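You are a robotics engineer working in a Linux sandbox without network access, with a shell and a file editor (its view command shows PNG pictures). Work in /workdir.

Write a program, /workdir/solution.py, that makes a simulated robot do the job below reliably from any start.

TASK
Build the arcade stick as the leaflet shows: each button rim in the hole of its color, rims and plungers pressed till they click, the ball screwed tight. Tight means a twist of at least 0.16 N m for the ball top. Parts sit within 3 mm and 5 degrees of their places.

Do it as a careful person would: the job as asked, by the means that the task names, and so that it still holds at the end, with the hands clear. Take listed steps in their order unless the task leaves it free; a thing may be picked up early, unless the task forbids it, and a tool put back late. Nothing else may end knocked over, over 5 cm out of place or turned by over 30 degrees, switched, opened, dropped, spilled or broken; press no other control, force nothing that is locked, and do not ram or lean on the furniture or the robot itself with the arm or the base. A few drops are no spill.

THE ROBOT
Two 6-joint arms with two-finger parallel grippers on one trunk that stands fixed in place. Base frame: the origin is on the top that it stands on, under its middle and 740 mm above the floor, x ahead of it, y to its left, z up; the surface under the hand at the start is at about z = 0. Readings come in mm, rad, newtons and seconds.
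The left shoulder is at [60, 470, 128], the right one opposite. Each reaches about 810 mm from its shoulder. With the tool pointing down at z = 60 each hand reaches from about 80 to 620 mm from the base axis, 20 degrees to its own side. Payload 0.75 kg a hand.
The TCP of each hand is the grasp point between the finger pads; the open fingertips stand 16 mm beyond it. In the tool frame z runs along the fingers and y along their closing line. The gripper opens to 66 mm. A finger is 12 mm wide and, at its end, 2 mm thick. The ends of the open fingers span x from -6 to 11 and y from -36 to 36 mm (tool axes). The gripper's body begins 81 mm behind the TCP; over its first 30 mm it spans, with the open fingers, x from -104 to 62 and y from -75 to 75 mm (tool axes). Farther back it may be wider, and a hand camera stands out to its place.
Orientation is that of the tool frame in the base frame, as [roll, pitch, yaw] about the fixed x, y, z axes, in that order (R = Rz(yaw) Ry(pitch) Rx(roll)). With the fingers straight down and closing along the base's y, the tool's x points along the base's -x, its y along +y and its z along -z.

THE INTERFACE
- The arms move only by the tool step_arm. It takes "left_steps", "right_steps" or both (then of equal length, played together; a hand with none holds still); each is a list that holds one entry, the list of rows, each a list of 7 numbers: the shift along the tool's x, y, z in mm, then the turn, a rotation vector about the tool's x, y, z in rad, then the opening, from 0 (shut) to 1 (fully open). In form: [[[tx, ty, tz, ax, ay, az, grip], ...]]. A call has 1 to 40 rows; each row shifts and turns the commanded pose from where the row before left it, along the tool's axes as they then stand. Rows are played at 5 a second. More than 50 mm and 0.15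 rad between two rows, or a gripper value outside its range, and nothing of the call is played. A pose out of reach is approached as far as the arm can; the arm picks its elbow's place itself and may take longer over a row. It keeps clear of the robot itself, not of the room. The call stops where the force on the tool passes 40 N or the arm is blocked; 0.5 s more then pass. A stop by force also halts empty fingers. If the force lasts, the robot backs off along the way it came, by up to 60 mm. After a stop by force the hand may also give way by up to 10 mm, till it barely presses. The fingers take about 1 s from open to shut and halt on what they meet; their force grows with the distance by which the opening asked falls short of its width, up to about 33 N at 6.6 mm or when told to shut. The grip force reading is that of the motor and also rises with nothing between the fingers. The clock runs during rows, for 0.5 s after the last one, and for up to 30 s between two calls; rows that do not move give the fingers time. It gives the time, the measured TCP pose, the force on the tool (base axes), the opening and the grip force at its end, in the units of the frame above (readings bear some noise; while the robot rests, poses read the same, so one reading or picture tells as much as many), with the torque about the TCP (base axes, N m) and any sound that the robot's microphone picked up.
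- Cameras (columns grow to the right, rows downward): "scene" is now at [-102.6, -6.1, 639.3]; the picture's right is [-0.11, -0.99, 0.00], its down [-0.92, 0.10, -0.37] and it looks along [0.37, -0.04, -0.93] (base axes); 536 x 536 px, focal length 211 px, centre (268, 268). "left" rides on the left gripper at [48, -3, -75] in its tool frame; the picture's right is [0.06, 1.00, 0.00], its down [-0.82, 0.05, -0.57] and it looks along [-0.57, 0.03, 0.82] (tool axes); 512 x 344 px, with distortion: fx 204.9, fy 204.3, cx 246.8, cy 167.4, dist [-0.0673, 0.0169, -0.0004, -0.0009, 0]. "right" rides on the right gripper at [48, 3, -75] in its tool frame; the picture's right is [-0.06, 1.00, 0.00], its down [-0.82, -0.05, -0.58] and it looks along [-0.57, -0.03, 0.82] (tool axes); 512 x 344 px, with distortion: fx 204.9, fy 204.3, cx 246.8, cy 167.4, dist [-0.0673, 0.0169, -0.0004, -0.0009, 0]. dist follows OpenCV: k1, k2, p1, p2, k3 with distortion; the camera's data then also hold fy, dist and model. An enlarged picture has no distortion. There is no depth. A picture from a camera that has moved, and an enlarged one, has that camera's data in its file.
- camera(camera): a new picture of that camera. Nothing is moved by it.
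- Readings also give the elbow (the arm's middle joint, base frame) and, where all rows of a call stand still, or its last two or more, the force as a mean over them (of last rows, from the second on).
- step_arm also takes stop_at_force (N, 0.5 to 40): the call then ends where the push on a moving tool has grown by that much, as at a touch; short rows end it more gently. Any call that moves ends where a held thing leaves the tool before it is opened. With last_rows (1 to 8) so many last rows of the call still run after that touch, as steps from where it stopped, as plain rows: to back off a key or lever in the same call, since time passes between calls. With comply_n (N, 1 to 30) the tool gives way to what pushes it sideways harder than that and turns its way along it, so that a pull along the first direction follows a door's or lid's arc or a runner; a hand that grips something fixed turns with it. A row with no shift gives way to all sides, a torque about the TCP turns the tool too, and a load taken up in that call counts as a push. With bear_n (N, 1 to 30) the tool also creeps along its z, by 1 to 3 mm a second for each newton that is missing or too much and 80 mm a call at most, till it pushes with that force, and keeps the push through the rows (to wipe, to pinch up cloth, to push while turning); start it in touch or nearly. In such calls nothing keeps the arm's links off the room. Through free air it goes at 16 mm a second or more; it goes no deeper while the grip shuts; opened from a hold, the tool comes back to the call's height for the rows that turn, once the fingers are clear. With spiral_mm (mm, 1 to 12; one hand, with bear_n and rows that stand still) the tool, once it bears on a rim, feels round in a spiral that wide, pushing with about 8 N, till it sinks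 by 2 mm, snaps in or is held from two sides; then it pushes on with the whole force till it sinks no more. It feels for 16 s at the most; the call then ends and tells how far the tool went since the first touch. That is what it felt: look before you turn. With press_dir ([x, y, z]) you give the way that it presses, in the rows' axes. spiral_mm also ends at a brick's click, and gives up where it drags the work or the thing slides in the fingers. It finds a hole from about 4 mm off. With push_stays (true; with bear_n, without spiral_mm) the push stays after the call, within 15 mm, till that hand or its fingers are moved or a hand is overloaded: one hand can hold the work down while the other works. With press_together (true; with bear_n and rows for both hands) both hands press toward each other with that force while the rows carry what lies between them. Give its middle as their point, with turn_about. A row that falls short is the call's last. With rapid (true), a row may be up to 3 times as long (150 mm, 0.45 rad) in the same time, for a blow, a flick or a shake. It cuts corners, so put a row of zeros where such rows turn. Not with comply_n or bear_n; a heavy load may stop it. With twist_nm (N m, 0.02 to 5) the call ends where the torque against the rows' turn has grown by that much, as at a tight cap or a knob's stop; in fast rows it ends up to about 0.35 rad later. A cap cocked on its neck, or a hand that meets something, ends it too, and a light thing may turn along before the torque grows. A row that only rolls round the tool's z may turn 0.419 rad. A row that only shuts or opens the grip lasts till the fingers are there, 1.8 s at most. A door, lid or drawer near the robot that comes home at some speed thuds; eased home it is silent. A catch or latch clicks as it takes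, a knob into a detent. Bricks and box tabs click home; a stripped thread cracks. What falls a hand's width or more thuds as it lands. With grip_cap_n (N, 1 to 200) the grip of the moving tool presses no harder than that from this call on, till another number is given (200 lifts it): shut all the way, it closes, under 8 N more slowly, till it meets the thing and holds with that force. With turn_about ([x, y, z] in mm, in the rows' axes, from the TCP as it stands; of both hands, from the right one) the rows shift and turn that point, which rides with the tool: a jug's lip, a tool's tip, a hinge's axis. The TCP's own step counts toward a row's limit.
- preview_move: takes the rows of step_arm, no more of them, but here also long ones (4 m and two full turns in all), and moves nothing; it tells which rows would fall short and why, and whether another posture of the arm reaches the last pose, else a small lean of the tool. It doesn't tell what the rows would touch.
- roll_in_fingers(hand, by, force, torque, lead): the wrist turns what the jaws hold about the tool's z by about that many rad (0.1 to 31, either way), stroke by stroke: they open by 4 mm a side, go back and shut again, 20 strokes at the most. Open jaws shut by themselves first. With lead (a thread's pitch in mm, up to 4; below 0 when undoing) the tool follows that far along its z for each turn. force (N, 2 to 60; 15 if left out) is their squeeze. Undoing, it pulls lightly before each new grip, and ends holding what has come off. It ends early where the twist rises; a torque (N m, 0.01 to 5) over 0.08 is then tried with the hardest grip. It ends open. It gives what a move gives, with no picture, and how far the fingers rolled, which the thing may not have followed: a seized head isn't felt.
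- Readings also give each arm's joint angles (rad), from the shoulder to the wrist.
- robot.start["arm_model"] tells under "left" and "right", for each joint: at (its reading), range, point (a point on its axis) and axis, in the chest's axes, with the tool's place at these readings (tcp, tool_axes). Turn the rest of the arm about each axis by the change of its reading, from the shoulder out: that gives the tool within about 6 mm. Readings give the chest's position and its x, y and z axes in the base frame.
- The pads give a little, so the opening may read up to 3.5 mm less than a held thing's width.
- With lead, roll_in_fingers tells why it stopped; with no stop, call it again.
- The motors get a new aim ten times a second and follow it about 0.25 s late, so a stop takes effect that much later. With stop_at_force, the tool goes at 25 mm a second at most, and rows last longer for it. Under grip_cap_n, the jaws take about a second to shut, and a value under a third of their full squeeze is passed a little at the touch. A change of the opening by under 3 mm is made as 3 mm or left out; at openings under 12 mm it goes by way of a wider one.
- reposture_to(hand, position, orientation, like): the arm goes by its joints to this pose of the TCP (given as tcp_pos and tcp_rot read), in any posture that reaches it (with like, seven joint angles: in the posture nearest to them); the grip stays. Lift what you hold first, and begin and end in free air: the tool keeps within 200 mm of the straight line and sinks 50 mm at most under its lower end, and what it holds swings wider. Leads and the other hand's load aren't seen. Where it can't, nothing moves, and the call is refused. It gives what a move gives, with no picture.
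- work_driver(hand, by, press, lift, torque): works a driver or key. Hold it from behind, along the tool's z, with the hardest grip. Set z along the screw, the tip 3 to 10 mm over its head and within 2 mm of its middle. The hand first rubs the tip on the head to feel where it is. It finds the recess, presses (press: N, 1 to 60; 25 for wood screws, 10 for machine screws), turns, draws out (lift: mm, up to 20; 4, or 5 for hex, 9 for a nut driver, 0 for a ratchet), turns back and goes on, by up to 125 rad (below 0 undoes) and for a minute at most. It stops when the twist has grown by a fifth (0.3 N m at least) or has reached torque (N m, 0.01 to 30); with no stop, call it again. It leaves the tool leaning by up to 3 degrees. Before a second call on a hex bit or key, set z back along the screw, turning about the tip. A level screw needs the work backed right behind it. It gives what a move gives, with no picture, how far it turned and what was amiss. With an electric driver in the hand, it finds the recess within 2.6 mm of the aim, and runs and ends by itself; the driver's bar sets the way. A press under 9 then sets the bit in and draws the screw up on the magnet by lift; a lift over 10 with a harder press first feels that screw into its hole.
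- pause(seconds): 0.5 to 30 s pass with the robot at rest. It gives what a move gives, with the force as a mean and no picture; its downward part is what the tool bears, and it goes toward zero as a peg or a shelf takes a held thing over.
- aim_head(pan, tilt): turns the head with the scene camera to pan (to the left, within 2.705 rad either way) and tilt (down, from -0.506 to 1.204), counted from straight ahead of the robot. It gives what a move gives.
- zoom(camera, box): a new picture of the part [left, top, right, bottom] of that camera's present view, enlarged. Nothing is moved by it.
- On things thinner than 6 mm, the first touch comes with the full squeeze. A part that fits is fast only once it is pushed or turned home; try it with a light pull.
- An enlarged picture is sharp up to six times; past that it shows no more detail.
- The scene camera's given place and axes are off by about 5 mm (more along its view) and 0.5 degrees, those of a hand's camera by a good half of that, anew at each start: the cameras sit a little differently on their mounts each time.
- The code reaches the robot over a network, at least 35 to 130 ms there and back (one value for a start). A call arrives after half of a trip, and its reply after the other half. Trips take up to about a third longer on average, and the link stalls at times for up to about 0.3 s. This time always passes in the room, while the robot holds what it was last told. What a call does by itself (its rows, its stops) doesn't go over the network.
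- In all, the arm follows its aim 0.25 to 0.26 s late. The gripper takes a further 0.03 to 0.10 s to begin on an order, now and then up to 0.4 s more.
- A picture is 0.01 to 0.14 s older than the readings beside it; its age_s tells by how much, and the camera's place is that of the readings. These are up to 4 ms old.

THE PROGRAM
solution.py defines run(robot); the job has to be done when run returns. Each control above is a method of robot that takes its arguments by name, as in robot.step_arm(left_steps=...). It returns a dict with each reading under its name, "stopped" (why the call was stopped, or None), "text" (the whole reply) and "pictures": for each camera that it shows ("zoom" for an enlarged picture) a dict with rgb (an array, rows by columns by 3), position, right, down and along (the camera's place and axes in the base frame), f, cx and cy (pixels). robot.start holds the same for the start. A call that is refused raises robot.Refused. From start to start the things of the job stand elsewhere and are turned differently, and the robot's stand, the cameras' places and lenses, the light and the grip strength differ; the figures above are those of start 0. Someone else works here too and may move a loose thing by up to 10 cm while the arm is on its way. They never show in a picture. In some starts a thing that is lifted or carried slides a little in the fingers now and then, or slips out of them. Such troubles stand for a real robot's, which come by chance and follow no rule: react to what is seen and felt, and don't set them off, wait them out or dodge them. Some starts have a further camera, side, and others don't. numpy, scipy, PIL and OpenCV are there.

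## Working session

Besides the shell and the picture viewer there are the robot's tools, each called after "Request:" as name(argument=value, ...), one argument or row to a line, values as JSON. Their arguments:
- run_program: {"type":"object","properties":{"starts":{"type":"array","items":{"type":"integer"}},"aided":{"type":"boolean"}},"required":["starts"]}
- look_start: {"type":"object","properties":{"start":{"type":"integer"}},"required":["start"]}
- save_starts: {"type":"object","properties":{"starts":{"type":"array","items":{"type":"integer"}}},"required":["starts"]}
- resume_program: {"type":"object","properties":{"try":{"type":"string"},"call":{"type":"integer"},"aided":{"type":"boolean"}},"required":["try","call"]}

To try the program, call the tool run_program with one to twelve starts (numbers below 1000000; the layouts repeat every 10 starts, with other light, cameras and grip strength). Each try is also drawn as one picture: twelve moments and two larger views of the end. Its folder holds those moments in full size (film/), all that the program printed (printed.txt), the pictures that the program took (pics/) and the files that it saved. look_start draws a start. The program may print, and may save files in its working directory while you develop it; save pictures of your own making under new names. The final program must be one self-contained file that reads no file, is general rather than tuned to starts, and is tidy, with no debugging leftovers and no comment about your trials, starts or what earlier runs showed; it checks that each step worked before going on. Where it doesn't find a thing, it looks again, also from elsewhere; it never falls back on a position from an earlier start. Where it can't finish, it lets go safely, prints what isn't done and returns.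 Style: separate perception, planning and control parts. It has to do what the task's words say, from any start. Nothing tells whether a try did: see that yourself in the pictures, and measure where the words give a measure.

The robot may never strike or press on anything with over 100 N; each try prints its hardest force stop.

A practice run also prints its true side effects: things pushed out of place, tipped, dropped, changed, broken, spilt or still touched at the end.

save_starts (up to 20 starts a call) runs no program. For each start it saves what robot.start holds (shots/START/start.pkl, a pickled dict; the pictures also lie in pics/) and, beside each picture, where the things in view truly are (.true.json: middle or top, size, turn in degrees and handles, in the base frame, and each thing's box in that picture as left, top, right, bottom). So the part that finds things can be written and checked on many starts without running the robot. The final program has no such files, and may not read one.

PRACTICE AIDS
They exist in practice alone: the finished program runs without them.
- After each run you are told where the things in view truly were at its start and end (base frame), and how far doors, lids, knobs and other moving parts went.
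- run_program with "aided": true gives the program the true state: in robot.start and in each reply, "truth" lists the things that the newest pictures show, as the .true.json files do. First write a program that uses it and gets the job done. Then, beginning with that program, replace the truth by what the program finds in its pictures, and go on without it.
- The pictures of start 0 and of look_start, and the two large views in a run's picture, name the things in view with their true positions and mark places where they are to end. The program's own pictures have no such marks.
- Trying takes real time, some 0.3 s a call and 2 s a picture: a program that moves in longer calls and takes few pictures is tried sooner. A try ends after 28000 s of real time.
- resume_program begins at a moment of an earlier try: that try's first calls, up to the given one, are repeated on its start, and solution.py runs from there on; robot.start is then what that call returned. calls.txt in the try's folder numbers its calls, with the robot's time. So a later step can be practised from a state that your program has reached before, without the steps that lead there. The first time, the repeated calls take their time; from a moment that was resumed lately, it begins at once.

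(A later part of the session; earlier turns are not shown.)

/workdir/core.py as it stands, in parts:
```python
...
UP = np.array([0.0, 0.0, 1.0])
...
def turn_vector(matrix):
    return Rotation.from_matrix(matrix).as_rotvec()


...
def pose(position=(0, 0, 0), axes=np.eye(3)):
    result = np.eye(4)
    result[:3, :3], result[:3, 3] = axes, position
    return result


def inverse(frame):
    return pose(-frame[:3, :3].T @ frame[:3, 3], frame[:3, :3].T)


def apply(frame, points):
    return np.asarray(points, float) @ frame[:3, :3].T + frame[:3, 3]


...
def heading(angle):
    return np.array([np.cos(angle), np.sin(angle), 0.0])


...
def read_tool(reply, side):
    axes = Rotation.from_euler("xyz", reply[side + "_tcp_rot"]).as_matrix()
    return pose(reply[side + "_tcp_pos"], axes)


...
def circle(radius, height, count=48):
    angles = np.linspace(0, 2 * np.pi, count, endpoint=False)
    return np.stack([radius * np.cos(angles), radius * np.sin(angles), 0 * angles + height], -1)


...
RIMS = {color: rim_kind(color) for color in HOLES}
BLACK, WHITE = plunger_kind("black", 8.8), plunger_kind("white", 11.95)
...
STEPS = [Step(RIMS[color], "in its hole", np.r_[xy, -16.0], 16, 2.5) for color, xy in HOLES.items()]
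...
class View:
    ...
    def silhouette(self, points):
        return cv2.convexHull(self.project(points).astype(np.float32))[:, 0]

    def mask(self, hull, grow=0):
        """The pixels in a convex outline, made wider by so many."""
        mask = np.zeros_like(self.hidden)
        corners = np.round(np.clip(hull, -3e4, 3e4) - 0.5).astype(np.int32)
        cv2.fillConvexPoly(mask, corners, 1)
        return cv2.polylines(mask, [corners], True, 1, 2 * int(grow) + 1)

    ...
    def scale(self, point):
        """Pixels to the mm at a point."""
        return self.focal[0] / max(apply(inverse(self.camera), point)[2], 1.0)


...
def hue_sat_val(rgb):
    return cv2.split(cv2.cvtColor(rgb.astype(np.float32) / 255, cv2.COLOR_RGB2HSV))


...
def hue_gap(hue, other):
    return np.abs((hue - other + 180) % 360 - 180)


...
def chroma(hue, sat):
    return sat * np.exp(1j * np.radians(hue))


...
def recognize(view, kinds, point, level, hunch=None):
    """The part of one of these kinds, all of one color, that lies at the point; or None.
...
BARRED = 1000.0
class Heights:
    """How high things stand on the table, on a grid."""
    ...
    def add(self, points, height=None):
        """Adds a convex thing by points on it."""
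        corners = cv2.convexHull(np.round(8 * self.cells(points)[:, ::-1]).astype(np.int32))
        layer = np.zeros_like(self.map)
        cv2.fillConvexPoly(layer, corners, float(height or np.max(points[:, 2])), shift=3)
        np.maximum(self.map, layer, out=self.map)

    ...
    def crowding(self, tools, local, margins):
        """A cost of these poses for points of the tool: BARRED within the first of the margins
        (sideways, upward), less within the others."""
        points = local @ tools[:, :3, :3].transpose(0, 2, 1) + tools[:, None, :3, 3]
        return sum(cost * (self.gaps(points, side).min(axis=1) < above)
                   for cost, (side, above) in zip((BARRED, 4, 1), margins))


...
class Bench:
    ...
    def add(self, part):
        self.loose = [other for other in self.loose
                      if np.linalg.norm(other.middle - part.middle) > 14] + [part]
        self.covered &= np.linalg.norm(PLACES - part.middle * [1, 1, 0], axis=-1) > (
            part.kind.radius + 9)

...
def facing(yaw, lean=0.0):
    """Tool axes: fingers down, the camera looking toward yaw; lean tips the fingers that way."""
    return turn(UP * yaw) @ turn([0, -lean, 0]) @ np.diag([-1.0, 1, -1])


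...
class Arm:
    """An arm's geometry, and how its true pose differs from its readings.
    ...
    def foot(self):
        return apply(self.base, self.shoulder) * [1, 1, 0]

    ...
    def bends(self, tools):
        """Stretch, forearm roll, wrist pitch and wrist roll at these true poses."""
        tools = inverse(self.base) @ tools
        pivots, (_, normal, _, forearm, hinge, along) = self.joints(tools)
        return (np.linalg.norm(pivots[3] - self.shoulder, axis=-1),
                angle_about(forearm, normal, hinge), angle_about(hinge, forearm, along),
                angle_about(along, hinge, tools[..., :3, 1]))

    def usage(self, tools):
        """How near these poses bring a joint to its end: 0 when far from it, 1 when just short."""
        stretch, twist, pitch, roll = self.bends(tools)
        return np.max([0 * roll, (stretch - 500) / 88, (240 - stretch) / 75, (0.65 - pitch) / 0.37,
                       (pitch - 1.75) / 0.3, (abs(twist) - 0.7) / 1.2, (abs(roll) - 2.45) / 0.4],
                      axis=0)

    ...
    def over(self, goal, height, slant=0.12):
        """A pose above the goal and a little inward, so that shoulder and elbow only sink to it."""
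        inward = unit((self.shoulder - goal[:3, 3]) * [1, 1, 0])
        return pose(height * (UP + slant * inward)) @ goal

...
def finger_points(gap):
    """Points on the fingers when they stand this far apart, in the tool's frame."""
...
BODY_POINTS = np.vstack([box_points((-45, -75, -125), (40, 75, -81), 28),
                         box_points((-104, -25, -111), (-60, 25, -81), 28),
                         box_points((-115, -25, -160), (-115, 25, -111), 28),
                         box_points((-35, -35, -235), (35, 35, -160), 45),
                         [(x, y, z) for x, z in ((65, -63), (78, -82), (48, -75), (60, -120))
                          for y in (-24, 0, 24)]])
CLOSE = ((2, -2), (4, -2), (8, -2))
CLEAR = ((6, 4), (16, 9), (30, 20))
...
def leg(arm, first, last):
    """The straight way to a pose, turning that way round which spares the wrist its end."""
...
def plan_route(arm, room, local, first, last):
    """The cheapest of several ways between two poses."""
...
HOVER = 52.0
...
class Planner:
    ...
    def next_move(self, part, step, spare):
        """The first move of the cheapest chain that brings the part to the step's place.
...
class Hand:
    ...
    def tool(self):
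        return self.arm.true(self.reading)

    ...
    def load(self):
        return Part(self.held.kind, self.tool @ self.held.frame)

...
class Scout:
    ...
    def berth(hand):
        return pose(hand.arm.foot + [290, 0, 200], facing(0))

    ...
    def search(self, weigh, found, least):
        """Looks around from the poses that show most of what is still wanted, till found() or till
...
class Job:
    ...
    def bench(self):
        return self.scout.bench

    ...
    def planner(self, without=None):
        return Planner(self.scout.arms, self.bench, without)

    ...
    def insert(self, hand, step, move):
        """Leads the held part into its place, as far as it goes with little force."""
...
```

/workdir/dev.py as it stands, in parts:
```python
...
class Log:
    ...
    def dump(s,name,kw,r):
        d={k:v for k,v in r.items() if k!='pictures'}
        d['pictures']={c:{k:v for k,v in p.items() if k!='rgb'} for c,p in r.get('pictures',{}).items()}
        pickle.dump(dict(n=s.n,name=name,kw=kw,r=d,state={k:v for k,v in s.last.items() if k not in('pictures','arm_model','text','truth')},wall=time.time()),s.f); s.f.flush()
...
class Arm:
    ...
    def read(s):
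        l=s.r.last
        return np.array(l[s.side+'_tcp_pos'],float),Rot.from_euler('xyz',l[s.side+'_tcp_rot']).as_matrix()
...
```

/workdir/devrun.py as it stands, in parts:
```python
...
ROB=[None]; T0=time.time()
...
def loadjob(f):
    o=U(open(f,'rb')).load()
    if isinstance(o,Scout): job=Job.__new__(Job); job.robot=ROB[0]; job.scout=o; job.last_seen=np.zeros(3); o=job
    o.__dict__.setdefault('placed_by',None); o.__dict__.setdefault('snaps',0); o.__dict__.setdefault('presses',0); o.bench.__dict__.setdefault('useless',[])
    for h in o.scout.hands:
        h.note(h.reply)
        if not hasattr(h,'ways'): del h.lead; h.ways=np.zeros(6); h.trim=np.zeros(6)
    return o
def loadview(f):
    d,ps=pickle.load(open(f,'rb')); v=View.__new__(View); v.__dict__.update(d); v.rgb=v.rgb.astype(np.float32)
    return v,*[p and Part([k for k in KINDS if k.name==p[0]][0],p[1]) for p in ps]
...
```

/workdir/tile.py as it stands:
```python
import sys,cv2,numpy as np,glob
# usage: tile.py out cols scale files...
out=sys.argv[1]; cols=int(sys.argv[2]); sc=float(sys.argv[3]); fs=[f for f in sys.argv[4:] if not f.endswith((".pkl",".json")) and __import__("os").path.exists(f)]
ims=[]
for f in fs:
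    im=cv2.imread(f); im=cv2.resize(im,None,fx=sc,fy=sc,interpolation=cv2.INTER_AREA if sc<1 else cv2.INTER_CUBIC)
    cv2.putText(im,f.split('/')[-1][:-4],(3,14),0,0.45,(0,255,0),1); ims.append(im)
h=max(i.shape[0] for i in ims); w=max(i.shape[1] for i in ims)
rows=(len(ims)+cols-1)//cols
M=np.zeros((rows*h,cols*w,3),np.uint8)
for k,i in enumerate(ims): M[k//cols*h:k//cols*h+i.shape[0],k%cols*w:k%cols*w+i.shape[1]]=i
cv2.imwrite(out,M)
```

View /workdir/runs/030_start120/film.png

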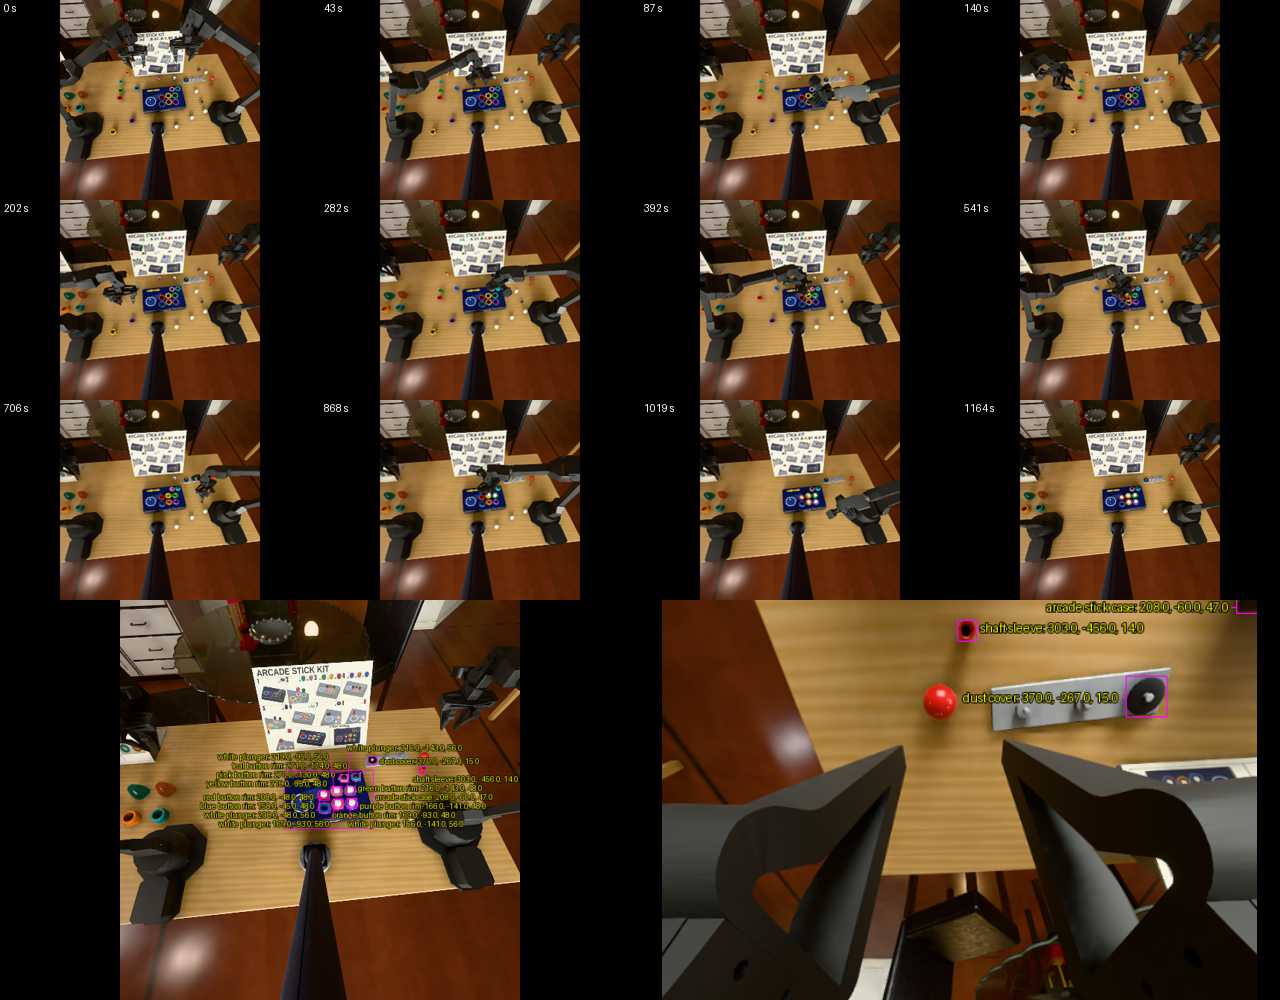

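```bash
cd /workdir && cat t_sp.py | head -30; cat > t_str.py <<'EOF'
from devrun import *
class Fake: start=None; Refused=Exception
ROB[0]=Fake()
job=loadjob('runs/030_start116/st/640.pkl'); h=job.scout.hands[0]
print(h.arm.links,h.arm.shoulder,h.arm.bends(h.tool),h.arm.usage(h.tool),h.angles,h.tool[:3,3])
print(h.reply['text'][:900])
EOF
python3 t_str.py; sed -n '636,660p' runs/030_start116/out.txt | cut -c1-200
```

```text
from devrun import *
import json,glob,sys
from PIL import Image
for d in sys.argv[1:]:
    for f in sorted(glob.glob(f'runs/{d}/pics/*_scene.png')):
        p=json.load(open(f[:-3]+'json')); p['rgb']=np.array(Image.open(f))
        c,s=search_case(View(p),(270,0),260,np.radians(np.arange(0,360,2)))
        print(f,c[:2,3],round(np.degrees(azimuth(c[:3,0]))),round(s,2))
[305.8 300.  199.8] [ 60.1 470.  128.2] (np.float64(605.1426176702581), np.float64(0.029557499418185237), np.float64(1.8260303456912403), np.float64(-0.6839028660195686)) 1.1948024735256604 [1.29, 0.99, 0.0, 0.295, -0.009, 1.866, 0.702] [194.4 -88.8 128.4]
time: 803.8
left_tcp_pos: [220.2, -76.5, 128.4]
left_tcp_rot: [3.129, 0.0, 2.559]
left_ft_force: [0.1, 0.2, -2.1]
left_ft_torque: [-0.37, -0.17, 0.02]
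left_gripper_width: 16.3
left_grip_force: 33.1
left_joint angles: [1.29, 0.99, 0.0, 0.295, -0.009, 1.866, 0.702]
left_elbow: [139.1, 198.2, 243.0]
left hand out of reach, approached as far as the arm can: row 15 (row 15: the arm is stretched; short by 10.0 mm and 0.035 rad)
right_tcp_pos: [345.3, -479.9, 199.9]
right_tcp_rot: [-3.114, -0.047, -3.062]
right_ft_force: [-3.3, -0.3, -0.1]
right_ft_torque: [0.02, -0.08, -0.05]
right_gripper_width: 33.4
right_grip_force: 0.1
right_joint angles: [-0.012, -0.208, 0.0, 1.894, -0.033, 1.499, -0.091]
right_elbow: [56.0, -469.9, 434.0]
left joints allow a turn about the tool's z of: [3.665, -2.269]
chest position: [0.1, -0.0, 128.2]
chest axes: [[1.0, 0.0, 0.0], [0.0, 1.0, 0.0], [0.0, 0.0, 1.0]]
head 
 [629] t=784/668 move right [ 327.3 -478.2  200. ] off [ 2.3 -2.3 -0.3 -0.3  0.1 -0.1]
 [630] t=791/672 move left [ 109.7 -171.5   72.6] off [-0.1 -0.1 -2.3  0.4  0.  -0.3]
   [631] creep z=60.6 [ 0.4  0.5 -2.   0.1 -0.1 -0. ] trim [-0.  -0.  -0.2] F [ 1.1 -4.   6.2]
  [632] identify black -> black plunger 0.91 [ 103.  -187.2    8.4] [-0.  1.  0.]
  [632] recognize fit black plunger 0.97 moved [-7.   1.3  0.9  0.6 -0.   0.5] mid [ 103.1 -186.2    9.2]
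   [633] creep z=47.7 [ 1.6  0.7 -3.6  0.3 -0.1 -0. ] trim [-0.1 -0.2 -0.1] F [0.2 1.3 5. ]
   [634] creep z=35.7 [ 0.4  1.1 -1.8  0.5 -0.  -0.1] trim [-0.1 -0.3 -0.1] F [0.2 6.  3.8]
   [635] creep z=27.7 [-0.2  0.1  0.7 -0.3 -0.1  0.3] trim [-0.1 -0.2 -0.4] F [ 1.7 -4.3  4.9]
   [636] creep z=21.7 [-0.1  0.1  0.3 -0.1  0.   0.4] trim [-0.1 -0.2 -0.3] F [ 0.1 -3.1  4.6]
   [638] gap 0 -> 16.3 [ 103.6 -176.3   21.5]
   [639] rise 52.0 [ 104.7 -175.9   72.8]
  [640] step_arm:  left hand out of reach, approached as far as the arm can: row 15 (row 15: the arm is stretched; short by 10.0 mm and 0.035 rad)
black plunger in the pink rim: the left hand did not get to its goal
SAVED trouble at call 640
  [642] step_arm:  left hand out of reach, approached as far as the arm can: row 3 (row 3: the arm is stretched; short by 9.0 mm and 0.0 rad)
   [642] rise 21.499046914918893 [193.7 -86.5 154.4]
 [645] t=816/692 move left [123.7 141.1  73. ] off [ 0.8 -0.  -1.9  0.2 -0.2 -0.1]
  [646] see_held fit black plunger 0.95 moved [ 0.3  0.1 -2.2  1.1 -1.1 -0. ] mid [117.7 134.   57. ]
   held [-10.8   0.1  22.9] [ 48.7  -0.  -30.2] w 16.3
   [647] creep z=58.6 [-0.5 -1.4 -0.8  0.8 -1.2  0.7] trim [ 0.2 -0.2  0.2] F [ 1.6 -0.8  6.1]
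   [648] creep z=42.6 [-1.3  0.   0.2  0.5 -1.3  1. ] trim [ 0.3 -0.1 -0. ] F [ 2.1 -2.8  6.2]
   [649] creep z=32.6 [-0.7 -0.6  0.   0.5 -1.3  1. ] trim [ 0.3 -0.2 -0. ] F [ 1.9 -1.5  5.2]
   [650] creep z=26.6 [-1.2 -0.5  0.3  0.8 -0.8  1.2] trim [ 0.3 -0.3  0. ] F [ 1.3 -1.6  5.2]
   [651] creep z=24.4 [-0.6 -0.5  0.9  0.6 -1.1  0.9] trim [ 0.3 -0.4  0.1] F [ 1.6 -2.1  5.1]
   [652] creep z=22.8 [-0.5 -0.2  0.6  0.7 -1.   1. ] trim [ 0.3 -0.4  0.1] F [0.  1.7 6.4]
```

```bash
cd /workdir && cat > solution.py <<'EOF'
import sys; sys.path.insert(0,'/workdir')
from devrun import *
def run(robot):
    sys.stdout=open('out.txt','w',buffering=1)
    arm=Arm(robot.start,'right'); now=read_tool(robot.start,'right')
    rng=np.random.default_rng(0); data=[]
    t0=time.time()
    while len(data)<900 and time.time()-t0<600:
        if len(data)%3<2:
            p=arm.foot+rng.uniform(100,260)*heading(rng.uniform(-0.6,2.0))+UP*rng.uniform(15,130)
        else:
            p=rng.uniform(60,200)*heading(rng.uniform(-2.0,0.6))+UP*rng.uniform(15,130)
        T=pose(p,facing(rng.uniform(-np.pi,np.pi),rng.uniform(-1.0,1.0)))
        if arm.usage(T)>1.1: continue
        ps=leg(arm,now,T); ps=ps[::-1][::4][::-1]
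        rows=[]; c=now
        for a in ps:
            s=inverse(c)@a; c=a; rows.append([*s[:3,3].tolist(),*turn_vector(s[:3,:3]).tolist(),0.6])
        try: r=robot.preview_move(right_steps=[rows])
        except robot.Refused as e: print('REF',e); continue
        data.append((T,len(rows),r['text']))
        if len(data)<25: print(len(rows),r['text'][:700])
    pickle.dump((arm,data),open('prev.pkl','wb')); print(len(data),time.time()-t0)
EOF
python3 t_sp.py 030_start116 030_start113 030_start118 030_start120
```

```text
runs/030_start116/pics/000_scene.png [324.   4.] 0 5.83
runs/030_start116/pics/001_scene.png [324.   4.] 0 5.8
runs/030_start116/pics/070_scene.png [324.   4.] 0 5.85
runs/030_start113/pics/000_scene.png [172. -60.] -84 6.36
runs/030_start113/pics/001_scene.png [172. -60.] -84 6.36
runs/030_start113/pics/071_scene.png [172. -60.] -84 6.31
runs/030_start118/pics/000_scene.png [314.  -2.] 88 6.27
runs/030_start118/pics/001_scene.png [314.  -2.] 88 6.3
runs/030_start118/pics/067_scene.png [308. -64.] 88 6.36
runs/030_start118/pics/068_scene.png [308. -64.] 88 6.33
runs/030_start118/pics/133_scene.png [308. -64.] 88 6.33
runs/030_start120/pics/000_scene.png [198. -60.] -88 6.33
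runs/030_start120/pics/001_scene.png [198. -60.] -88 6.31
runs/030_start120/pics/069_scene.png [198. -60.] -88 6.32
```

Request:
run_program(
  starts=[0],
)

```text
start 0: the program ran to its end; ended at 40 s after 900 calls; force stops 0; side effects: none; picture: runs/031_start0/film.png
truly, at the start (base frame, mm): arcade stick case middle [208.0, -60.0, 47.0], turned -89.0 degrees; dust cover middle [370.0, -267.0, 15.0], turned -86.0 degrees; shaft sleeve middle [303.0, -456.0, 14.0], turned -64.0 degrees; red button rim middle [253.0, 264.0, 12.0], turned -81.0 degrees; yellow button rim middle [11.0, 285.0, 12.0], turned 122.0 degrees; green button rim middle [316.0, 261.0, 12.0], turned -148.0 degrees; blue button rim middle [327.0, 137.0, 12.0], turned -165.0 degrees; orange button rim middle [491.0, 220.0, 12.0], turned 63.0 degrees; purple button rim middle [70.0, 165.0, 12.0], turned -130.0 degrees; pink button rim middle [414.0, -49.0, 12.0], turned 152.0 degrees; teal button rim middle [401.0, 266.0, 12.0], turned 40.0 degrees; white plunger middle [55.0, -240.0, 11.0], turned -169.0 degrees; white plunger middle [402.0, -175.0, 11.0], turned -86.0 degrees; white plunger middle [6.0, -124.0, 11.0], turned -115.0 degrees; white plunger middle [257.0, -325.0, 11.0], turned 109.0 degrees; white plunger middle [433.0, -456.0, 11.0], turned 101.0 degrees
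truly, at the end (base frame, mm): arcade stick case middle [208.0, -60.0, 47.0], turned -89.0 degrees; dust cover middle [370.0, -267.0, 15.0], turned -86.0 degrees; shaft sleeve middle [303.0, -456.0, 14.0], turned -64.0 degrees; red button rim middle [253.0, 264.0, 12.0], turned -81.0 degrees; yellow button rim middle [11.0, 285.0, 12.0], turned 122.0 degrees; green button rim middle [316.0, 261.0, 12.0], turned -148.0 degrees; blue button rim middle [327.0, 137.0, 12.0], turned -165.0 degrees; orange button rim middle [491.0, 220.0, 12.0], turned 63.0 degrees; purple button rim middle [70.0, 165.0, 12.0], turned -130.0 degrees; pink button rim middle [414.0, -49.0, 12.0], turned 152.0 degrees; teal button rim middle [401.0, 266.0, 12.0], turned 40.0 degrees; white plunger middle [55.0, -240.0, 11.0], turned -169.0 degrees; white plunger middle [402.0, -175.0, 11.0], turned -86.0 degrees; white plunger middle [6.0, -124.0, 11.0], turned -115.0 degrees; white plunger middle [257.0, -325.0, 11.0], turned 109.0 degrees; white plunger middle [433.0, -456.0, 11.0], turned 101.0 degrees
```

```bash
cd /workdir && head -30 runs/031_start0/out.txt | cut -c1-330; tail -1 runs/031_start0/out.txt
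```

```text
3 every row is in reach
7 every row is in reach
4 every row is in reach
3 right hand would fall short: row 3 (row 3: the arm would meet the robot's body; short by 33.0 mm and 0.087 rad; no clear posture reaches the last pose from here; it does with the tool turned by [-0.087, 0.506, 0.087] rad about the base axes)
4 every row is in reach
4 every row is in reach
6 every row is in reach
3 every row is in reach
9 every row is in reach
7 every row is in reach
5 right hand would fall short: row 5 (row 5: the arm would meet the robot's body; short by 19.0 mm and 0.14 rad; no clear posture reaches the last pose from here; it does with the tool turned by [0.017, 0.157, 0.209] rad about the base axes)
4 right hand would fall short: row 4 (row 4: the arm would meet the robot's body; short by 3.0 mm and 0.0 rad; no clear posture reaches the last pose from here; it does with the tool turned by [0.052, 0.244, -0.07] rad about the base axes)
3 every row is in reach
7 every row is in reach
7 every row is in reach
4 every row is in reach
9 every row is in reach
6 every row is in reach
6 every row is in reach
6 every row is in reach
8 every row is in reach
7 every row is in reach
6 every row is in reach
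4 every row is in reach
900 89.54270720481873
900 89.54270720481873
```

```bash
cd /workdir && cat > t_self.py <<'EOF'
from devrun import *
import re,collections
arm,data=pickle.load(open('runs/031_start0/prev.pkl','rb'))
cnt=collections.Counter(); X=[];Y=[]
for T,n,t in data:
    why=re.findall(r'row (\d+): ([^;]*);',t)
    last=[w for r,w in why if int(r)==n]
    k=last[0] if last else ('mid:'+why[0][1] if why else 'ok'); cnt[k]+=1
    if k=='ok' or k.startswith('the arm would meet'): X.append(T); Y.append(k!='ok')
    elif not k.startswith('mid'): print(k,np.round(arm.bends(T),2),arm.usage(T).round(2),re.search(r'short by[^;]*',t).group(0))
print(cnt)
X=np.array(X);Y=np.array(Y)
near=np.linalg.norm(X[:,:2,3]-arm.foot[:2],axis=1)<262
room=Heights(); room.add(circle(60,700)); room.add(arm.foot+circle(105,200))
bar=(room.crowding(X,BODY_POINTS,CLEAR)+room.crowding(X,finger_points(40),CLOSE))>=BARRED
us=arm.usage(X)<1
for name,sel in (('base',near),('pole',~near)):
    s=sel&us
    print(name,s.sum(),'refused',Y[s].sum(),'refused but allowed',(Y&~bar&s).sum(),'ok but barred',(~Y&bar&s).sum())
for T in X[Y&~bar&us]:
    l=apply(T,np.vstack([BODY_POINTS,finger_points(40)]))
    print(T[:3,3]-arm.foot,T[:3,2].round(2).tolist(),np.round(arm.bends(T),2).tolist(),'dist',np.linalg.norm((l-arm.foot)[:,:2],axis=1).min().round(),np.linalg.norm(l[:,:2],axis=1).min().round())
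pickle.dump((arm,X,Y,near),open('/tmp/self.pkl','wb'))
EOF
python3 t_self.py | cut -c1-150 | head -70
```

```text
Counter({'ok': 691, "the arm would meet the robot's body": 192, "mid:the arm would meet the robot's body": 15, 'the arm would meet the other arm': 1, 
base 569 refused 126 refused but allowed 2 ok but barred 178
pole 283 refused 58 refused but allowed 1 ok but barred 125
[133.9 508.   63.8] [-0.81, 0.1, -0.58] [571.99, 0.85, 1.75, -2.02] dist 459.0 178.0
[-25.8 133.2 104.8] [0.76, -0.26, -0.59] [273.79, -0.38, 1.68, 2.8] dist 110.0 234.0
[124.9 -69.2  86.5] [-0.39, 0.69, -0.61] [300.47, 0.21, 1.67, 0.18] dist 116.0 548.0
```

```bash
cd /workdir && ls runs/030_start120/st | tr '\n' ' '; cat > t_r2.py <<'EOF'
from devrun import *
import core
class Fake: start=None; Refused=Exception
ROB[0]=Fake()
job=loadjob('runs/030_start120/st/846.pkl'); h=job.scout.hands[1]; arm=h.arm
print(h.tool[:3,3]-arm.foot,np.round(arm.bends(h.tool),2),h.angles, h.reply['right_elbow'])
step=STEPS[15]
parts=[p for p in job.bench.loose if p.kind is WHITE]
m=job.planner(parts[0]).next_move(parts[0],step,16)
goal=arm.over(m.pick,HOVER)
loc=np.vstack([BODY_POINTS,finger_points(40)])
route=plan_route(arm,job.scout.room(),loc,job.scout.berth(h),goal)
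for T in [*route[-8:],m.pick]:
    l=apply(T,loc)-arm.foot; r=np.linalg.norm(l[:,:2],axis=1); k=np.argmin(r)
    print(T[:3,3]-arm.foot,T[:3,2].round(2).tolist(),T[:3,0].round(2).tolist(),np.round(arm.bends(T),2).tolist(),'dist',r.min().round(),loc[k],l[k,2].round())
_,X,Y,near=pickle.load(open('/tmp/self.pkl','rb')); a0=_
# which clearance separates best
rows=[]
for T,y in zip(X[near],Y[near]):
    l=apply(T,loc)-a0.foot; r=np.linalg.norm(l[:,:2],axis=1); k=np.argmin(r); rows.append((y,r.min(),a0.bends(T)[0],a0.bends(T)[2],a0.usage(T),*loc[k],l[k,2]))
rows=np.array(rows)
for lo in range(20,150,10):
    s=(rows[:,1]>=lo)&(rows[:,1]<lo+10); print(lo,s.sum(),rows[s,0].sum())
print(rows[(rows[:,0]>0)&(rows[:,1]>92)])
EOF
python3 t_r2.py
```

```text
125.pkl 167.pkl 211.pkl 254.pkl 300.pkl 343.pkl 384.pkl 437.pkl 458.pkl 500.pkl 543.pkl 641.pkl 681.pkl 721.pkl 760.pkl 800.pkl 840.pkl 841.pkl 846.pkl 851.pkl 856.pkl 861.pkl 866.pkl 871.pkl 876.pkl 881.pkl 886.pkl 891.pkl 896.pkl 901.pkl 906.pkl [ 34.  130.3  82.5] [271.1  -0.1   1.5  -0.2] [1.513, -0.164, 0.0, 2.41, -0.11, 1.513, -0.182] [61.1, -460.1, 433.9]
[131.  179.2 145.1] [-0.09, -0.28, -0.96] [-0.28, -0.91, 0.29] [347.02, -0.07, 1.52, -0.26] dist 167.0 [ 78.  24. -82.] 246.0
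[114.1 170.6 134.1] [-0.07, -0.34, -0.94] [-0.19, -0.92, 0.35] [332.78, -0.09, 1.53, -0.28] dist 155.0 [ 78.  24. -82.] 238.0
[ 97.1 161.9 123.2] [-0.05, -0.4, -0.91] [-0.1, -0.91, 0.4] [318.45, -0.11, 1.53, -0.28] dist 144.0 [ 78.  24. -82.] 230.0
[ 80.1 153.3 112.2] [-0.01, -0.46, -0.89] [-0.02, -0.89, 0.46] [304.36, -0.13, 1.52, -0.28] dist 134.0 [ 78.  24. -82.] 221.0
[ 63.1 144.6 101.2] [0.04, -0.51, -0.86] [0.06, -0.86, 0.51] [290.92, -0.14, 1.52, -0.26] dist 125.0 [ 78.  24. -82.] 212.0
[ 46.1 136.   90.2] [0.09, -0.55, -0.83] [0.14, -0.82, 0.56] [278.63, -0.15, 1.51, -0.23] dist 116.0 [ 78.  24. -82.] 202.0
[ 29.1 127.4  79.2] [0.16, -0.59, -0.79] [0.21, -0.77, 0.61] [268.1, -0.15, 1.5, -0.2] dist 106.0 [ 9. 22. 16.] 72.0
[ 29.1 127.4  79.2] [0.16, -0.59, -0.79] [0.21, -0.77, 0.61] [268.1, -0.15, 1.5, -0.2] dist 106.0 [ 9. 22. 16.] 72.0
[ 30.2 133.5  27.2] [0.16, -0.59, -0.79] [0.21, -0.77, 0.61] [257.4, -0.16, 1.28, -0.17] dist 112.0 [ 9. 22. 16.] 20.0
20 19 13.0
30 20 9.0
40 36 20.0
50 30 20.0
60 46 22.0
70 45 16.0
80 37 12.0
90 35 13.0
100 36 4.0
110 38 1.0
120 32 0.0
130 24 0.0
140 40 0.0
[[   1.    99.4  242.7    1.3   -0.    12.8   31.4   -4.    34.3]
 [   1.   105.2  253.4    1.4   -0.    40.    75.   -81.   155.2]
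 [   1.   109.8  273.8    1.7    0.9   -1.   -22.    16.    96.2]
 [   1.    94.2  261.1    1.4   -0.     9.    22.    16.    35.9]
 [   1.    94.6  257.1    1.6    0.    12.8  -31.4   -4.   104.3]
 [   1.    97.4  248.4    1.4   -0.     9.    22.    16.    54.2]
 [   1.    92.5  185.9    0.9    0.7  -23.8   75.  -103.   107.3]
 [   1.   101.3  270.7    1.5    0.     9.   -20.    16.    72.4]
 [   1.   102.1  238.9    1.2    0.     9.    22.    16.    19.8]
 [   1.    98.5  188.8    1.     0.7   40.    75.   -81.    68.9]
 [   1.    98.1  289.4    1.7   -0.     9.    20.    16.    88.6]
 [   1.    93.   245.8    1.3    0.     9.   -22.    16.    16.9]
 [   1.    93.9  251.5    1.4    0.     9.   -22.    16.    26.8]
 [   1.   116.1  300.5    1.7    0.     9.   -22.    16.    83.8]
 [   1.    93.7  168.2    1.     1.   -45.   -75.  -125.    76.6]]
```

```bash
cd /workdir && cat > t_self2.py <<'EOF'
from devrun import *
a0,X,Y,near=pickle.load(open('/tmp/self.pkl','rb'))
def best(d,y):
    o=np.argsort(d); e=np.r_[0,np.cumsum(~y[o])]+(y.sum()-np.r_[0,np.cumsum(y[o])]); k=np.argmin(e); return e[k],d[o][min(k,len(d)-1)]
Xn,Yn=X[near],Y[near]
from scipy.optimize import differential_evolution
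def dist(p,XX,foot):
    # hand: spheres on tool axis; base: vertical capsule
    zs=np.array([10,-15,-40,-70,-100,-130,-165,-200]); rad=p[:8]; xs=np.array([0,0,p[10]/2,p[10],p[10],p[10]/2,0,0])
    c=XX[:,None,:3,3]+XX[:,None,:3,2]*zs[:,None]+XX[:,None,:3,0]*xs[:,None]-foot
    dz=c[...,2]-np.clip(c[...,2],p[8],p[9])
    return (np.sqrt(c[...,0]**2+c[...,1]**2+dz**2)-rad).min(axis=1)
def loss(p,XX,YY,foot): d=dist(p,XX,foot); return np.sum(np.logaddexp(0,np.where(YY,d,-d)/2))
r=differential_evolution(loss,[(60,190)]*8+[(-20,100),(60,200),(-40,40)],args=(Xn,Yn,a0.foot),seed=0,maxiter=300,popsize=12,tol=1e-4)
print(r.x,r.fun); d=dist(r.x,Xn,a0.foot); print('errors',((d<0)!=Yn).sum(),np.sort(d[Yn])[-8:],np.sort(d[~Yn])[:8])
Xn,Yn=X[~near],Y[~near]
r=differential_evolution(loss,[(20,190)]*8+[(-20,100),(60,900),(-40,40)],args=(Xn,Yn,np.zeros(3)),seed=0,maxiter=300,popsize=12,tol=1e-4)
print(r.x,r.fun); d=dist(r.x,Xn,np.zeros(3)); print('errors',((d<0)!=Yn).sum(),np.sort(d[Yn])[-8:],np.sort(d[~Yn])[:8])
EOF
time python3 t_self2.py
```

```text
[114.4 136.1 112.4 165.7 176.5 178.9 184.2  97.4  -8.5  60.   -5.3] 144.76328750628764
errors 41 [ 7.7  9.4  9.8 11.4 15.7 19.4 20.5 21. ] [-13.4 -13.2 -11.  -10.3  -9.6  -7.6  -7.2  -6.7]
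[ 60.2  48.6  43.   88.8  49.6  96.  100.7 111.9   1.1 126.2  -0.4] 145.11808667800486
errors 22 [  2.4   4.5   6.4   7.9  12.3  17.   27.4 129.6] [-17.8  -8.8  -7.1  -5.7  -5.5  -5.4  -2.5  -2. ]
real	0m4.595s
user	0m4.936s
sys	0m0.052s
```

```bash
cd /workdir && grep -E "identify (green|teal|yellow)" runs/030_start122/out.txt | cut -c1-120 | head -20; echo; grep -E "identify (yellow|orange)" runs/030_start113/out.txt | cut -c1-120 | head; echo; grep -B3 -A1 "case is not" runs/030_start11[45]/out.txt | grep -E " case |is not" | cut -c1-160; grep -h " case " runs/030*/out.txt | awk '/ of /{r=$3/($5+0.01); printf "%.2f %d\n", r,$3}' | sort -n | head -30 | tr '\n' ';'
```

```text
  [76] identify teal -> teal rim 0.87 [436.6 148.1  10.3] [0. 0. 1.]
  [78] identify yellow -> yellow rim 0.93 [410.1 215.   11.8] [0. 0. 1.]
  [218] identify teal -> teal rim 0.91 [436.7 149.2  11.1] [0. 0. 1.]

  [61] identify yellow -> None 0.0 None None
  [62] identify orange -> red rim 0.53 [ 199.2 -473.     7.1] [0. 0. 1.]
  [82] identify orange -> green rim 0.36 [204.8 520.1  14.4] [-0.5  0.8  0.2]
  [83] identify orange -> orange rim 0.85 [295.  424.2  11.4] [0. 0. 1.]
  [158] identify yellow -> None 0.0 None None
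  [187] identify yellow -> yellow rim 0.38 [265.7 245.8  15.5] [-0.6  0.7  0.3]
  [216] identify yellow -> None 0.0 None None
  [367] identify yellow -> yellow rim 0.91 [264.8 241.5  11.7] [0. 0. 1.]
  [368] identify yellow -> yellow rim 0.91 [264.8 241.6  11.6] [0. 0. 1.]
  [372] identify yellow -> None 0.0 None None

runs/030_start114/out.txt-  [151] case 18 of 39 moved [-0.1 -0.5  3.4 -0.3 -0.3  0.4]
runs/030_start114/out.txt:teal rim in its hole: the case is not where it was
runs/030_start115/out.txt-  [509] case 97 of 301 moved [-0.1  0.1  0.6  0.1  0.  -0. ]
runs/030_start115/out.txt:black plunger in the teal rim: the case is not where it was
runs/030_start115/out.txt-  [591] case 116 of 294 moved [0.  0.1 0.3 0.1 0.1 0. ]
runs/030_start115/out.txt:black plunger in the pink rim: the case is not where it was
0.32 97;0.39 116;0.43 146;0.43 33;0.44 141;0.46 18;0.53 20;0.56 53;0.60 184;0.60 54;0.60 55;0.60 55;0.60 55;0.60 55;0.60 55;0.61 55;0.61 55;0.62 56;0.64 56;0.66 56;0.67 54;0.67 56;0.67 56;0.67 56;0.67 56;0.67 56;0.67 66;0.67 66;0.68 105;0.68 67;
```

View /workdir/runs/030_start122/map.png

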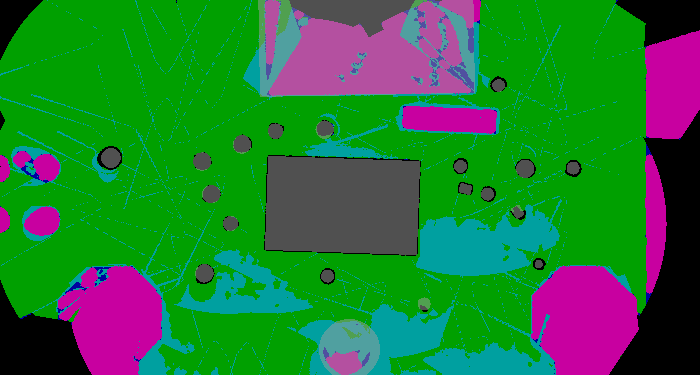

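```bash
cd /workdir && grep -E "identify" runs/030_start122/out.txt | grep -E " 4[5-8][0-9]\.[0-9]? " | cut -c1-120 | head; cd runs/030_start122/v; ls | grep -E "id_(black|green)" | tr '\n' ' '; cd /workdir; R=runs/030_start; ls ${R}113/v | grep id_yellow | tr '\n' ' '; sed -n '140,152p' runs/030_start114/out.txt | grep -n "" | cut -c1-10 >/dev/null; grep -E "^\s+\[(14[0-9]|15[01])\]" runs/030_start114/out.txt | grep -E "see_held|case|move" | cut -c1-150
```

```text
  [82] identify black -> dust cover 0.68 [382.8 477.3   1.5] [0. 0. 1.]
v0064_id_black.jpg v0064_id_black.pkl v0065_id_black.jpg v0065_id_black.pkl v0071_id_black.jpg v0071_id_black.pkl v0082_id_black.jpg v0082_id_black.pkl v0061_id_yellow.jpg v0061_id_yellow.pkl v0158_id_yellow.jpg v0158_id_yellow.pkl v0187_id_yellow.jpg v0187_id_yellow.pkl v0216_id_yellow.jpg v0216_id_yellow.pkl v0367_id_yellow.jpg v0367_id_yellow.pkl v0368_id_yellow.jpg v0368_id_yellow.pkl v0372_id_yellow.jpg v0372_id_yellow.pkl  [148] t=254/227 move left [ 310.1 -154.4  124.3] off [-0.9  0.2 -2.6  0.4  0.2  0.3]
  [150] see_held fit teal rim 0.97 moved [-0.4  0.4  0.2  0.4  0.4  0. ] mid [ 318.8 -162.7   88.7]
  [151] case 18 of 39 moved [-0.1 -0.5  3.4 -0.3 -0.3  0.4]
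```

```bash
cd /workdir && R=runs/030_start; ls ${R}114/pics | sed -n '1p' ; python3 - <<'EOF'
import glob,json,re
for s,n in ((114,151),(115,509)):
    L=open(f'/workdir/runs/030_start{s}/calls.txt').read().split('\n'); print([l[:150] for l in L[n-2:n+2]])
    print([f.split('/')[-1] for f in sorted(glob.glob(f'/workdir/runs/030_start{s}/pics/*zoom.png')) if abs(int(re.findall(r'(\d+)_zoom',f)[0])-n)<25])
EOF
python3 tile.py a.png 4 0.5 ${R}122/v/v0082_id_black.jpg ${R}113/v/v0061_id_yellow.jpg ${R}113/v/v0158_id_yellow.jpg ${R}113/v/v0187_id_yellow.jpg ${R}113/v/v0216_id_yellow.jpg ${R}113/v/v0367_id_yellow.jpg ${R}113/v/v0372_id_yellow.jpg ${R}113/v/v0082_id_orange.jpg
```

```text
000_left.json
['150 255.6 s zoom', '151 255.8 s zoom', '152 256.8 s step_arm', '153 257.5 s step_arm']
['127_zoom.png', '128_zoom.png', '129_zoom.png', '130_zoom.png', '131_zoom.png', '132_zoom.png', '135_zoom.png', '139_zoom.png', '142_zoom.png', '147_zoom.png', '151_zoom.png', '154_zoom.png', '159_zoom.png', '164_zoom.png']
['508 722.1 s zoom', '509 722.2 s zoom', '510 723.3 s step_arm', '511 724.2 s step_arm']
['489_zoom.png', '501_zoom.png', '502_zoom.png', '505_zoom.png', '506_zoom.png', '521_zoom.png']
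```

View /workdir/a.png

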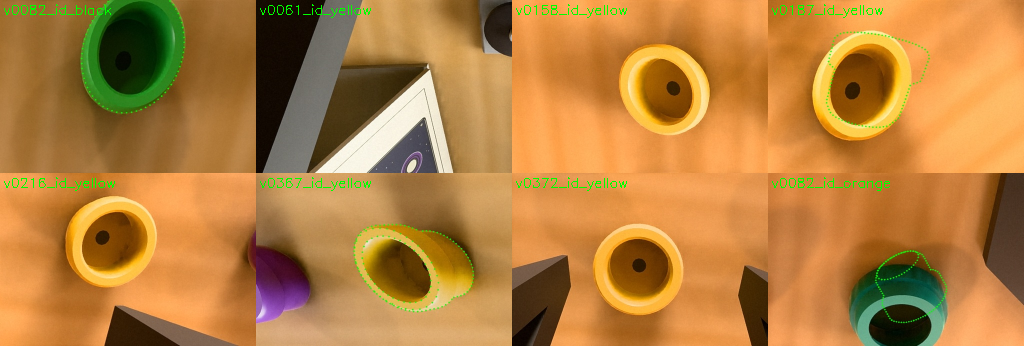

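```bash
cd /workdir && cat > t_cast.py <<'EOF'
import sys,glob,re
from devrun import *
class Fake: start=None; Refused=Exception
ROB[0]=Fake()
D=[]
for d in sorted(glob.glob('runs/029*')+glob.glob('runs/030*')):
    for f in sorted(glob.glob(d+'/v/*_id_*.pkl')+glob.glob(d+'/v/*recognize.pkl')):
        if d[5:8]=='030' and '_id_' in f: continue
        v,p,g=loadview(f)
        if p is None or p.kind not in (*RIMS.values(),WHITE) or p.frame[2,2]<0.9: continue
        if '_id_' in f and v.scale(p.middle)<4.9: pass
        m=v.mask(v.silhouette(p.points))>0; inside=m&(v.hidden==0)
        out=(v.mask(v.silhouette(p.points),20)==0)&(v.hidden==0)
        hue,sat,val=hue_sat_val(v.rgb)
        wood=out&(val>0.25)&(hue_gap(hue,36)<14)&(abs(sat-0.52)<0.26)
        if wood.mean()<0.2 or inside.sum()<100: continue
        w=val[inside]**2; rgb=(v.rgb[inside]*w[:,None]).sum(0)/w.sum()
        D.append((int(d[-3:]),p.kind.color,rgb,np.median(v.rgb[wood],axis=0),np.degrees(np.angle(np.sum(chroma(hue[inside],sat[inside])*w))),f))
pickle.dump(D,open('/tmp/cast.pkl','wb'))
hs=lambda c:[float(x[0,0]) for x in hue_sat_val(np.array(c)[None,None])]
for s in sorted({x[0] for x in D}):
    o=f'{s} '
    for col in ('yellow','orange','red','white'):
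        xs=[x for x in D if x[0]==s and x[1]==col]
        if xs: x=xs[-1]; a=hs(x[2]); b=hs(x[3]); o+=f'{col[0]} {(x[4]+180)%360-180:3.0f}/{a[1]:.2f}/{a[2]:.2f} t {b[0]:.0f}/{b[1]:.2f}/{b[2]:.2f} | '
    print(o)
EOF
python3 t_cast.py
```

```text
103 y  45/0.72/0.84 t 35/0.63/0.67 | o  26/0.92/0.76 t 33/0.62/0.67 | r   4/0.88/0.78 t 34/0.63/0.72 | w  34/0.08/0.92 t 34/0.57/0.82 | 
104 y  47/0.88/0.87 t 35/0.60/0.72 | o  28/0.88/0.89 t 34/0.59/0.86 | r   5/0.93/0.83 t 34/0.65/0.70 | w  34/0.09/0.87 t 36/0.68/0.59 | 
105 y  45/0.92/0.76 t 35/0.68/0.60 | o  27/0.89/0.86 t 34/0.68/0.72 | w  38/0.20/0.62 t 36/0.65/0.44 | 
106 y  47/0.79/0.88 t 37/0.60/0.74 | o  25/0.83/0.78 t 34/0.55/0.76 | r   4/0.83/0.88 t 33/0.57/0.91 | w  43/0.14/0.88 t 35/0.61/0.69 | 
107 y  44/0.79/0.76 t 35/0.61/0.68 | o  24/0.82/0.79 t 31/0.56/0.77 | r   8/0.82/0.94 t 34/0.63/0.85 | w  36/0.16/0.92 t 33/0.58/0.73 | 
108 y  49/0.91/0.73 t 39/0.54/0.65 | o  28/0.94/0.73 t 35/0.61/0.55 | r   2/0.87/0.71 t 37/0.51/0.69 | w 106/0.02/0.92 t 38/0.48/0.74 | 
109 y  46/0.94/0.73 t 34/0.67/0.58 | o  26/0.90/0.73 t 34/0.63/0.64 | r   5/0.95/0.58 t 35/0.72/0.44 | w  33/0.17/0.65 t 34/0.62/0.47 | 
110 y  48/0.89/0.83 t 37/0.60/0.68 | o  28/0.87/0.80 t 37/0.60/0.69 | r   7/0.89/0.69 t 38/0.58/0.71 | w  41/0.13/0.80 t 36/0.57/0.60 | 
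111 y  48/0.86/0.90 t 34/0.54/0.71 | o  27/0.78/0.92 t 33/0.50/0.84 | r   1/0.84/0.85 t 34/0.49/0.82 | w  90/0.01/0.88 t 37/0.49/0.69 | 
112 y  48/0.88/0.87 t 34/0.62/0.69 | o  28/0.95/0.75 t 35/0.69/0.56 | w  46/0.02/0.85 t 37/0.41/0.68 | 
113 y  37/0.76/0.90 t 29/0.67/0.90 | o  22/0.95/0.86 t 28/0.74/0.75 | r   4/0.86/0.82 t 28/0.70/0.81 | w  40/0.09/0.96 t 35/0.53/0.90 | 
114 y  47/0.90/0.85 t 34/0.63/0.65 | o  27/0.91/0.83 t 33/0.63/0.74 | r   5/0.94/0.77 t 33/0.65/0.65 | w  38/0.03/0.82 t 36/0.62/0.56 | 
115 y  50/0.61/0.87 t 40/0.51/0.75 | o  25/0.69/0.90 t 37/0.52/0.85 | r   4/0.89/0.65 t 38/0.50/0.60 | w  33/0.11/0.82 t 36/0.55/0.58 | 
116 y  44/0.66/0.86 t 34/0.62/0.71 | o  26/0.83/0.92 t 32/0.60/0.80 | r   3/0.86/0.82 t 31/0.58/0.79 | w  31/0.08/0.90 t 34/0.56/0.71 | 
117 y  45/0.70/0.90 t 35/0.56/0.81 | o  24/0.76/0.87 t 33/0.54/0.80 | r   3/0.81/0.78 t 33/0.54/0.74 | w  47/0.02/0.93 t 36/0.51/0.69 | 
118 y  50/0.89/0.64 t 38/0.60/0.51 | o  27/0.91/0.73 t 33/0.63/0.53 | r   1/0.88/0.61 t 33/0.56/0.56 | w -152/0.11/0.68 t 39/0.47/0.46 | 
119 y  44/0.71/0.77 t 35/0.54/0.72 | o  22/0.66/0.83 t 31/0.54/0.84 | r   3/0.94/0.61 t 33/0.69/0.48 | w  29/0.04/0.90 t 35/0.50/0.75 | 
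120 y  46/0.86/0.81 t 36/0.57/0.67 | o  26/0.88/0.85 t 34/0.59/0.75 | r   4/0.80/0.81 t 34/0.58/0.71 | w  42/0.15/0.85 t 36/0.60/0.68 | 
121 y  43/0.74/0.83 t 34/0.58/0.73 | o  22/0.69/0.88 t 33/0.55/0.87 | r   3/0.82/0.87 t 34/0.56/0.87 | w  42/0.06/0.96 t 37/0.52/0.83 | 
122 
```

```bash
cd /workdir && R=runs/030_start; python3 tile.py a.png 3 0.66 ${R}114/pics/147_zoom.png ${R}114/pics/151_zoom.png ${R}115/pics/506_zoom.png;  grep -E "^==" runs/030_start114/out.txt | head -3 | cut -c1-200
```

```text
== [135] t=224/209 teal rim in its hole from [141.2 247.9  11.2] [0. 0. 1.] arm 0 final cost 8.6 pick z [0.16, 0.59, -0.79] place z [0.43, -0.43, -0.79]
== [174] t=301/266 teal rim in its hole from [350.3 479.9  11.3] [-0.  0.  1.] arm 0 final cost 8.6 pick z [-0.31, 0.52, -0.8] place z [0.43, -0.43, -0.79]
== [220] t=358/308 pink rim in its hole from [ 31.7 217.6  12.1] [0. 0. 1.] arm 0 final cost 5.0 pick z [0.5, 0.0, -0.87] place z [0.25, -0.43, -0.87]
```

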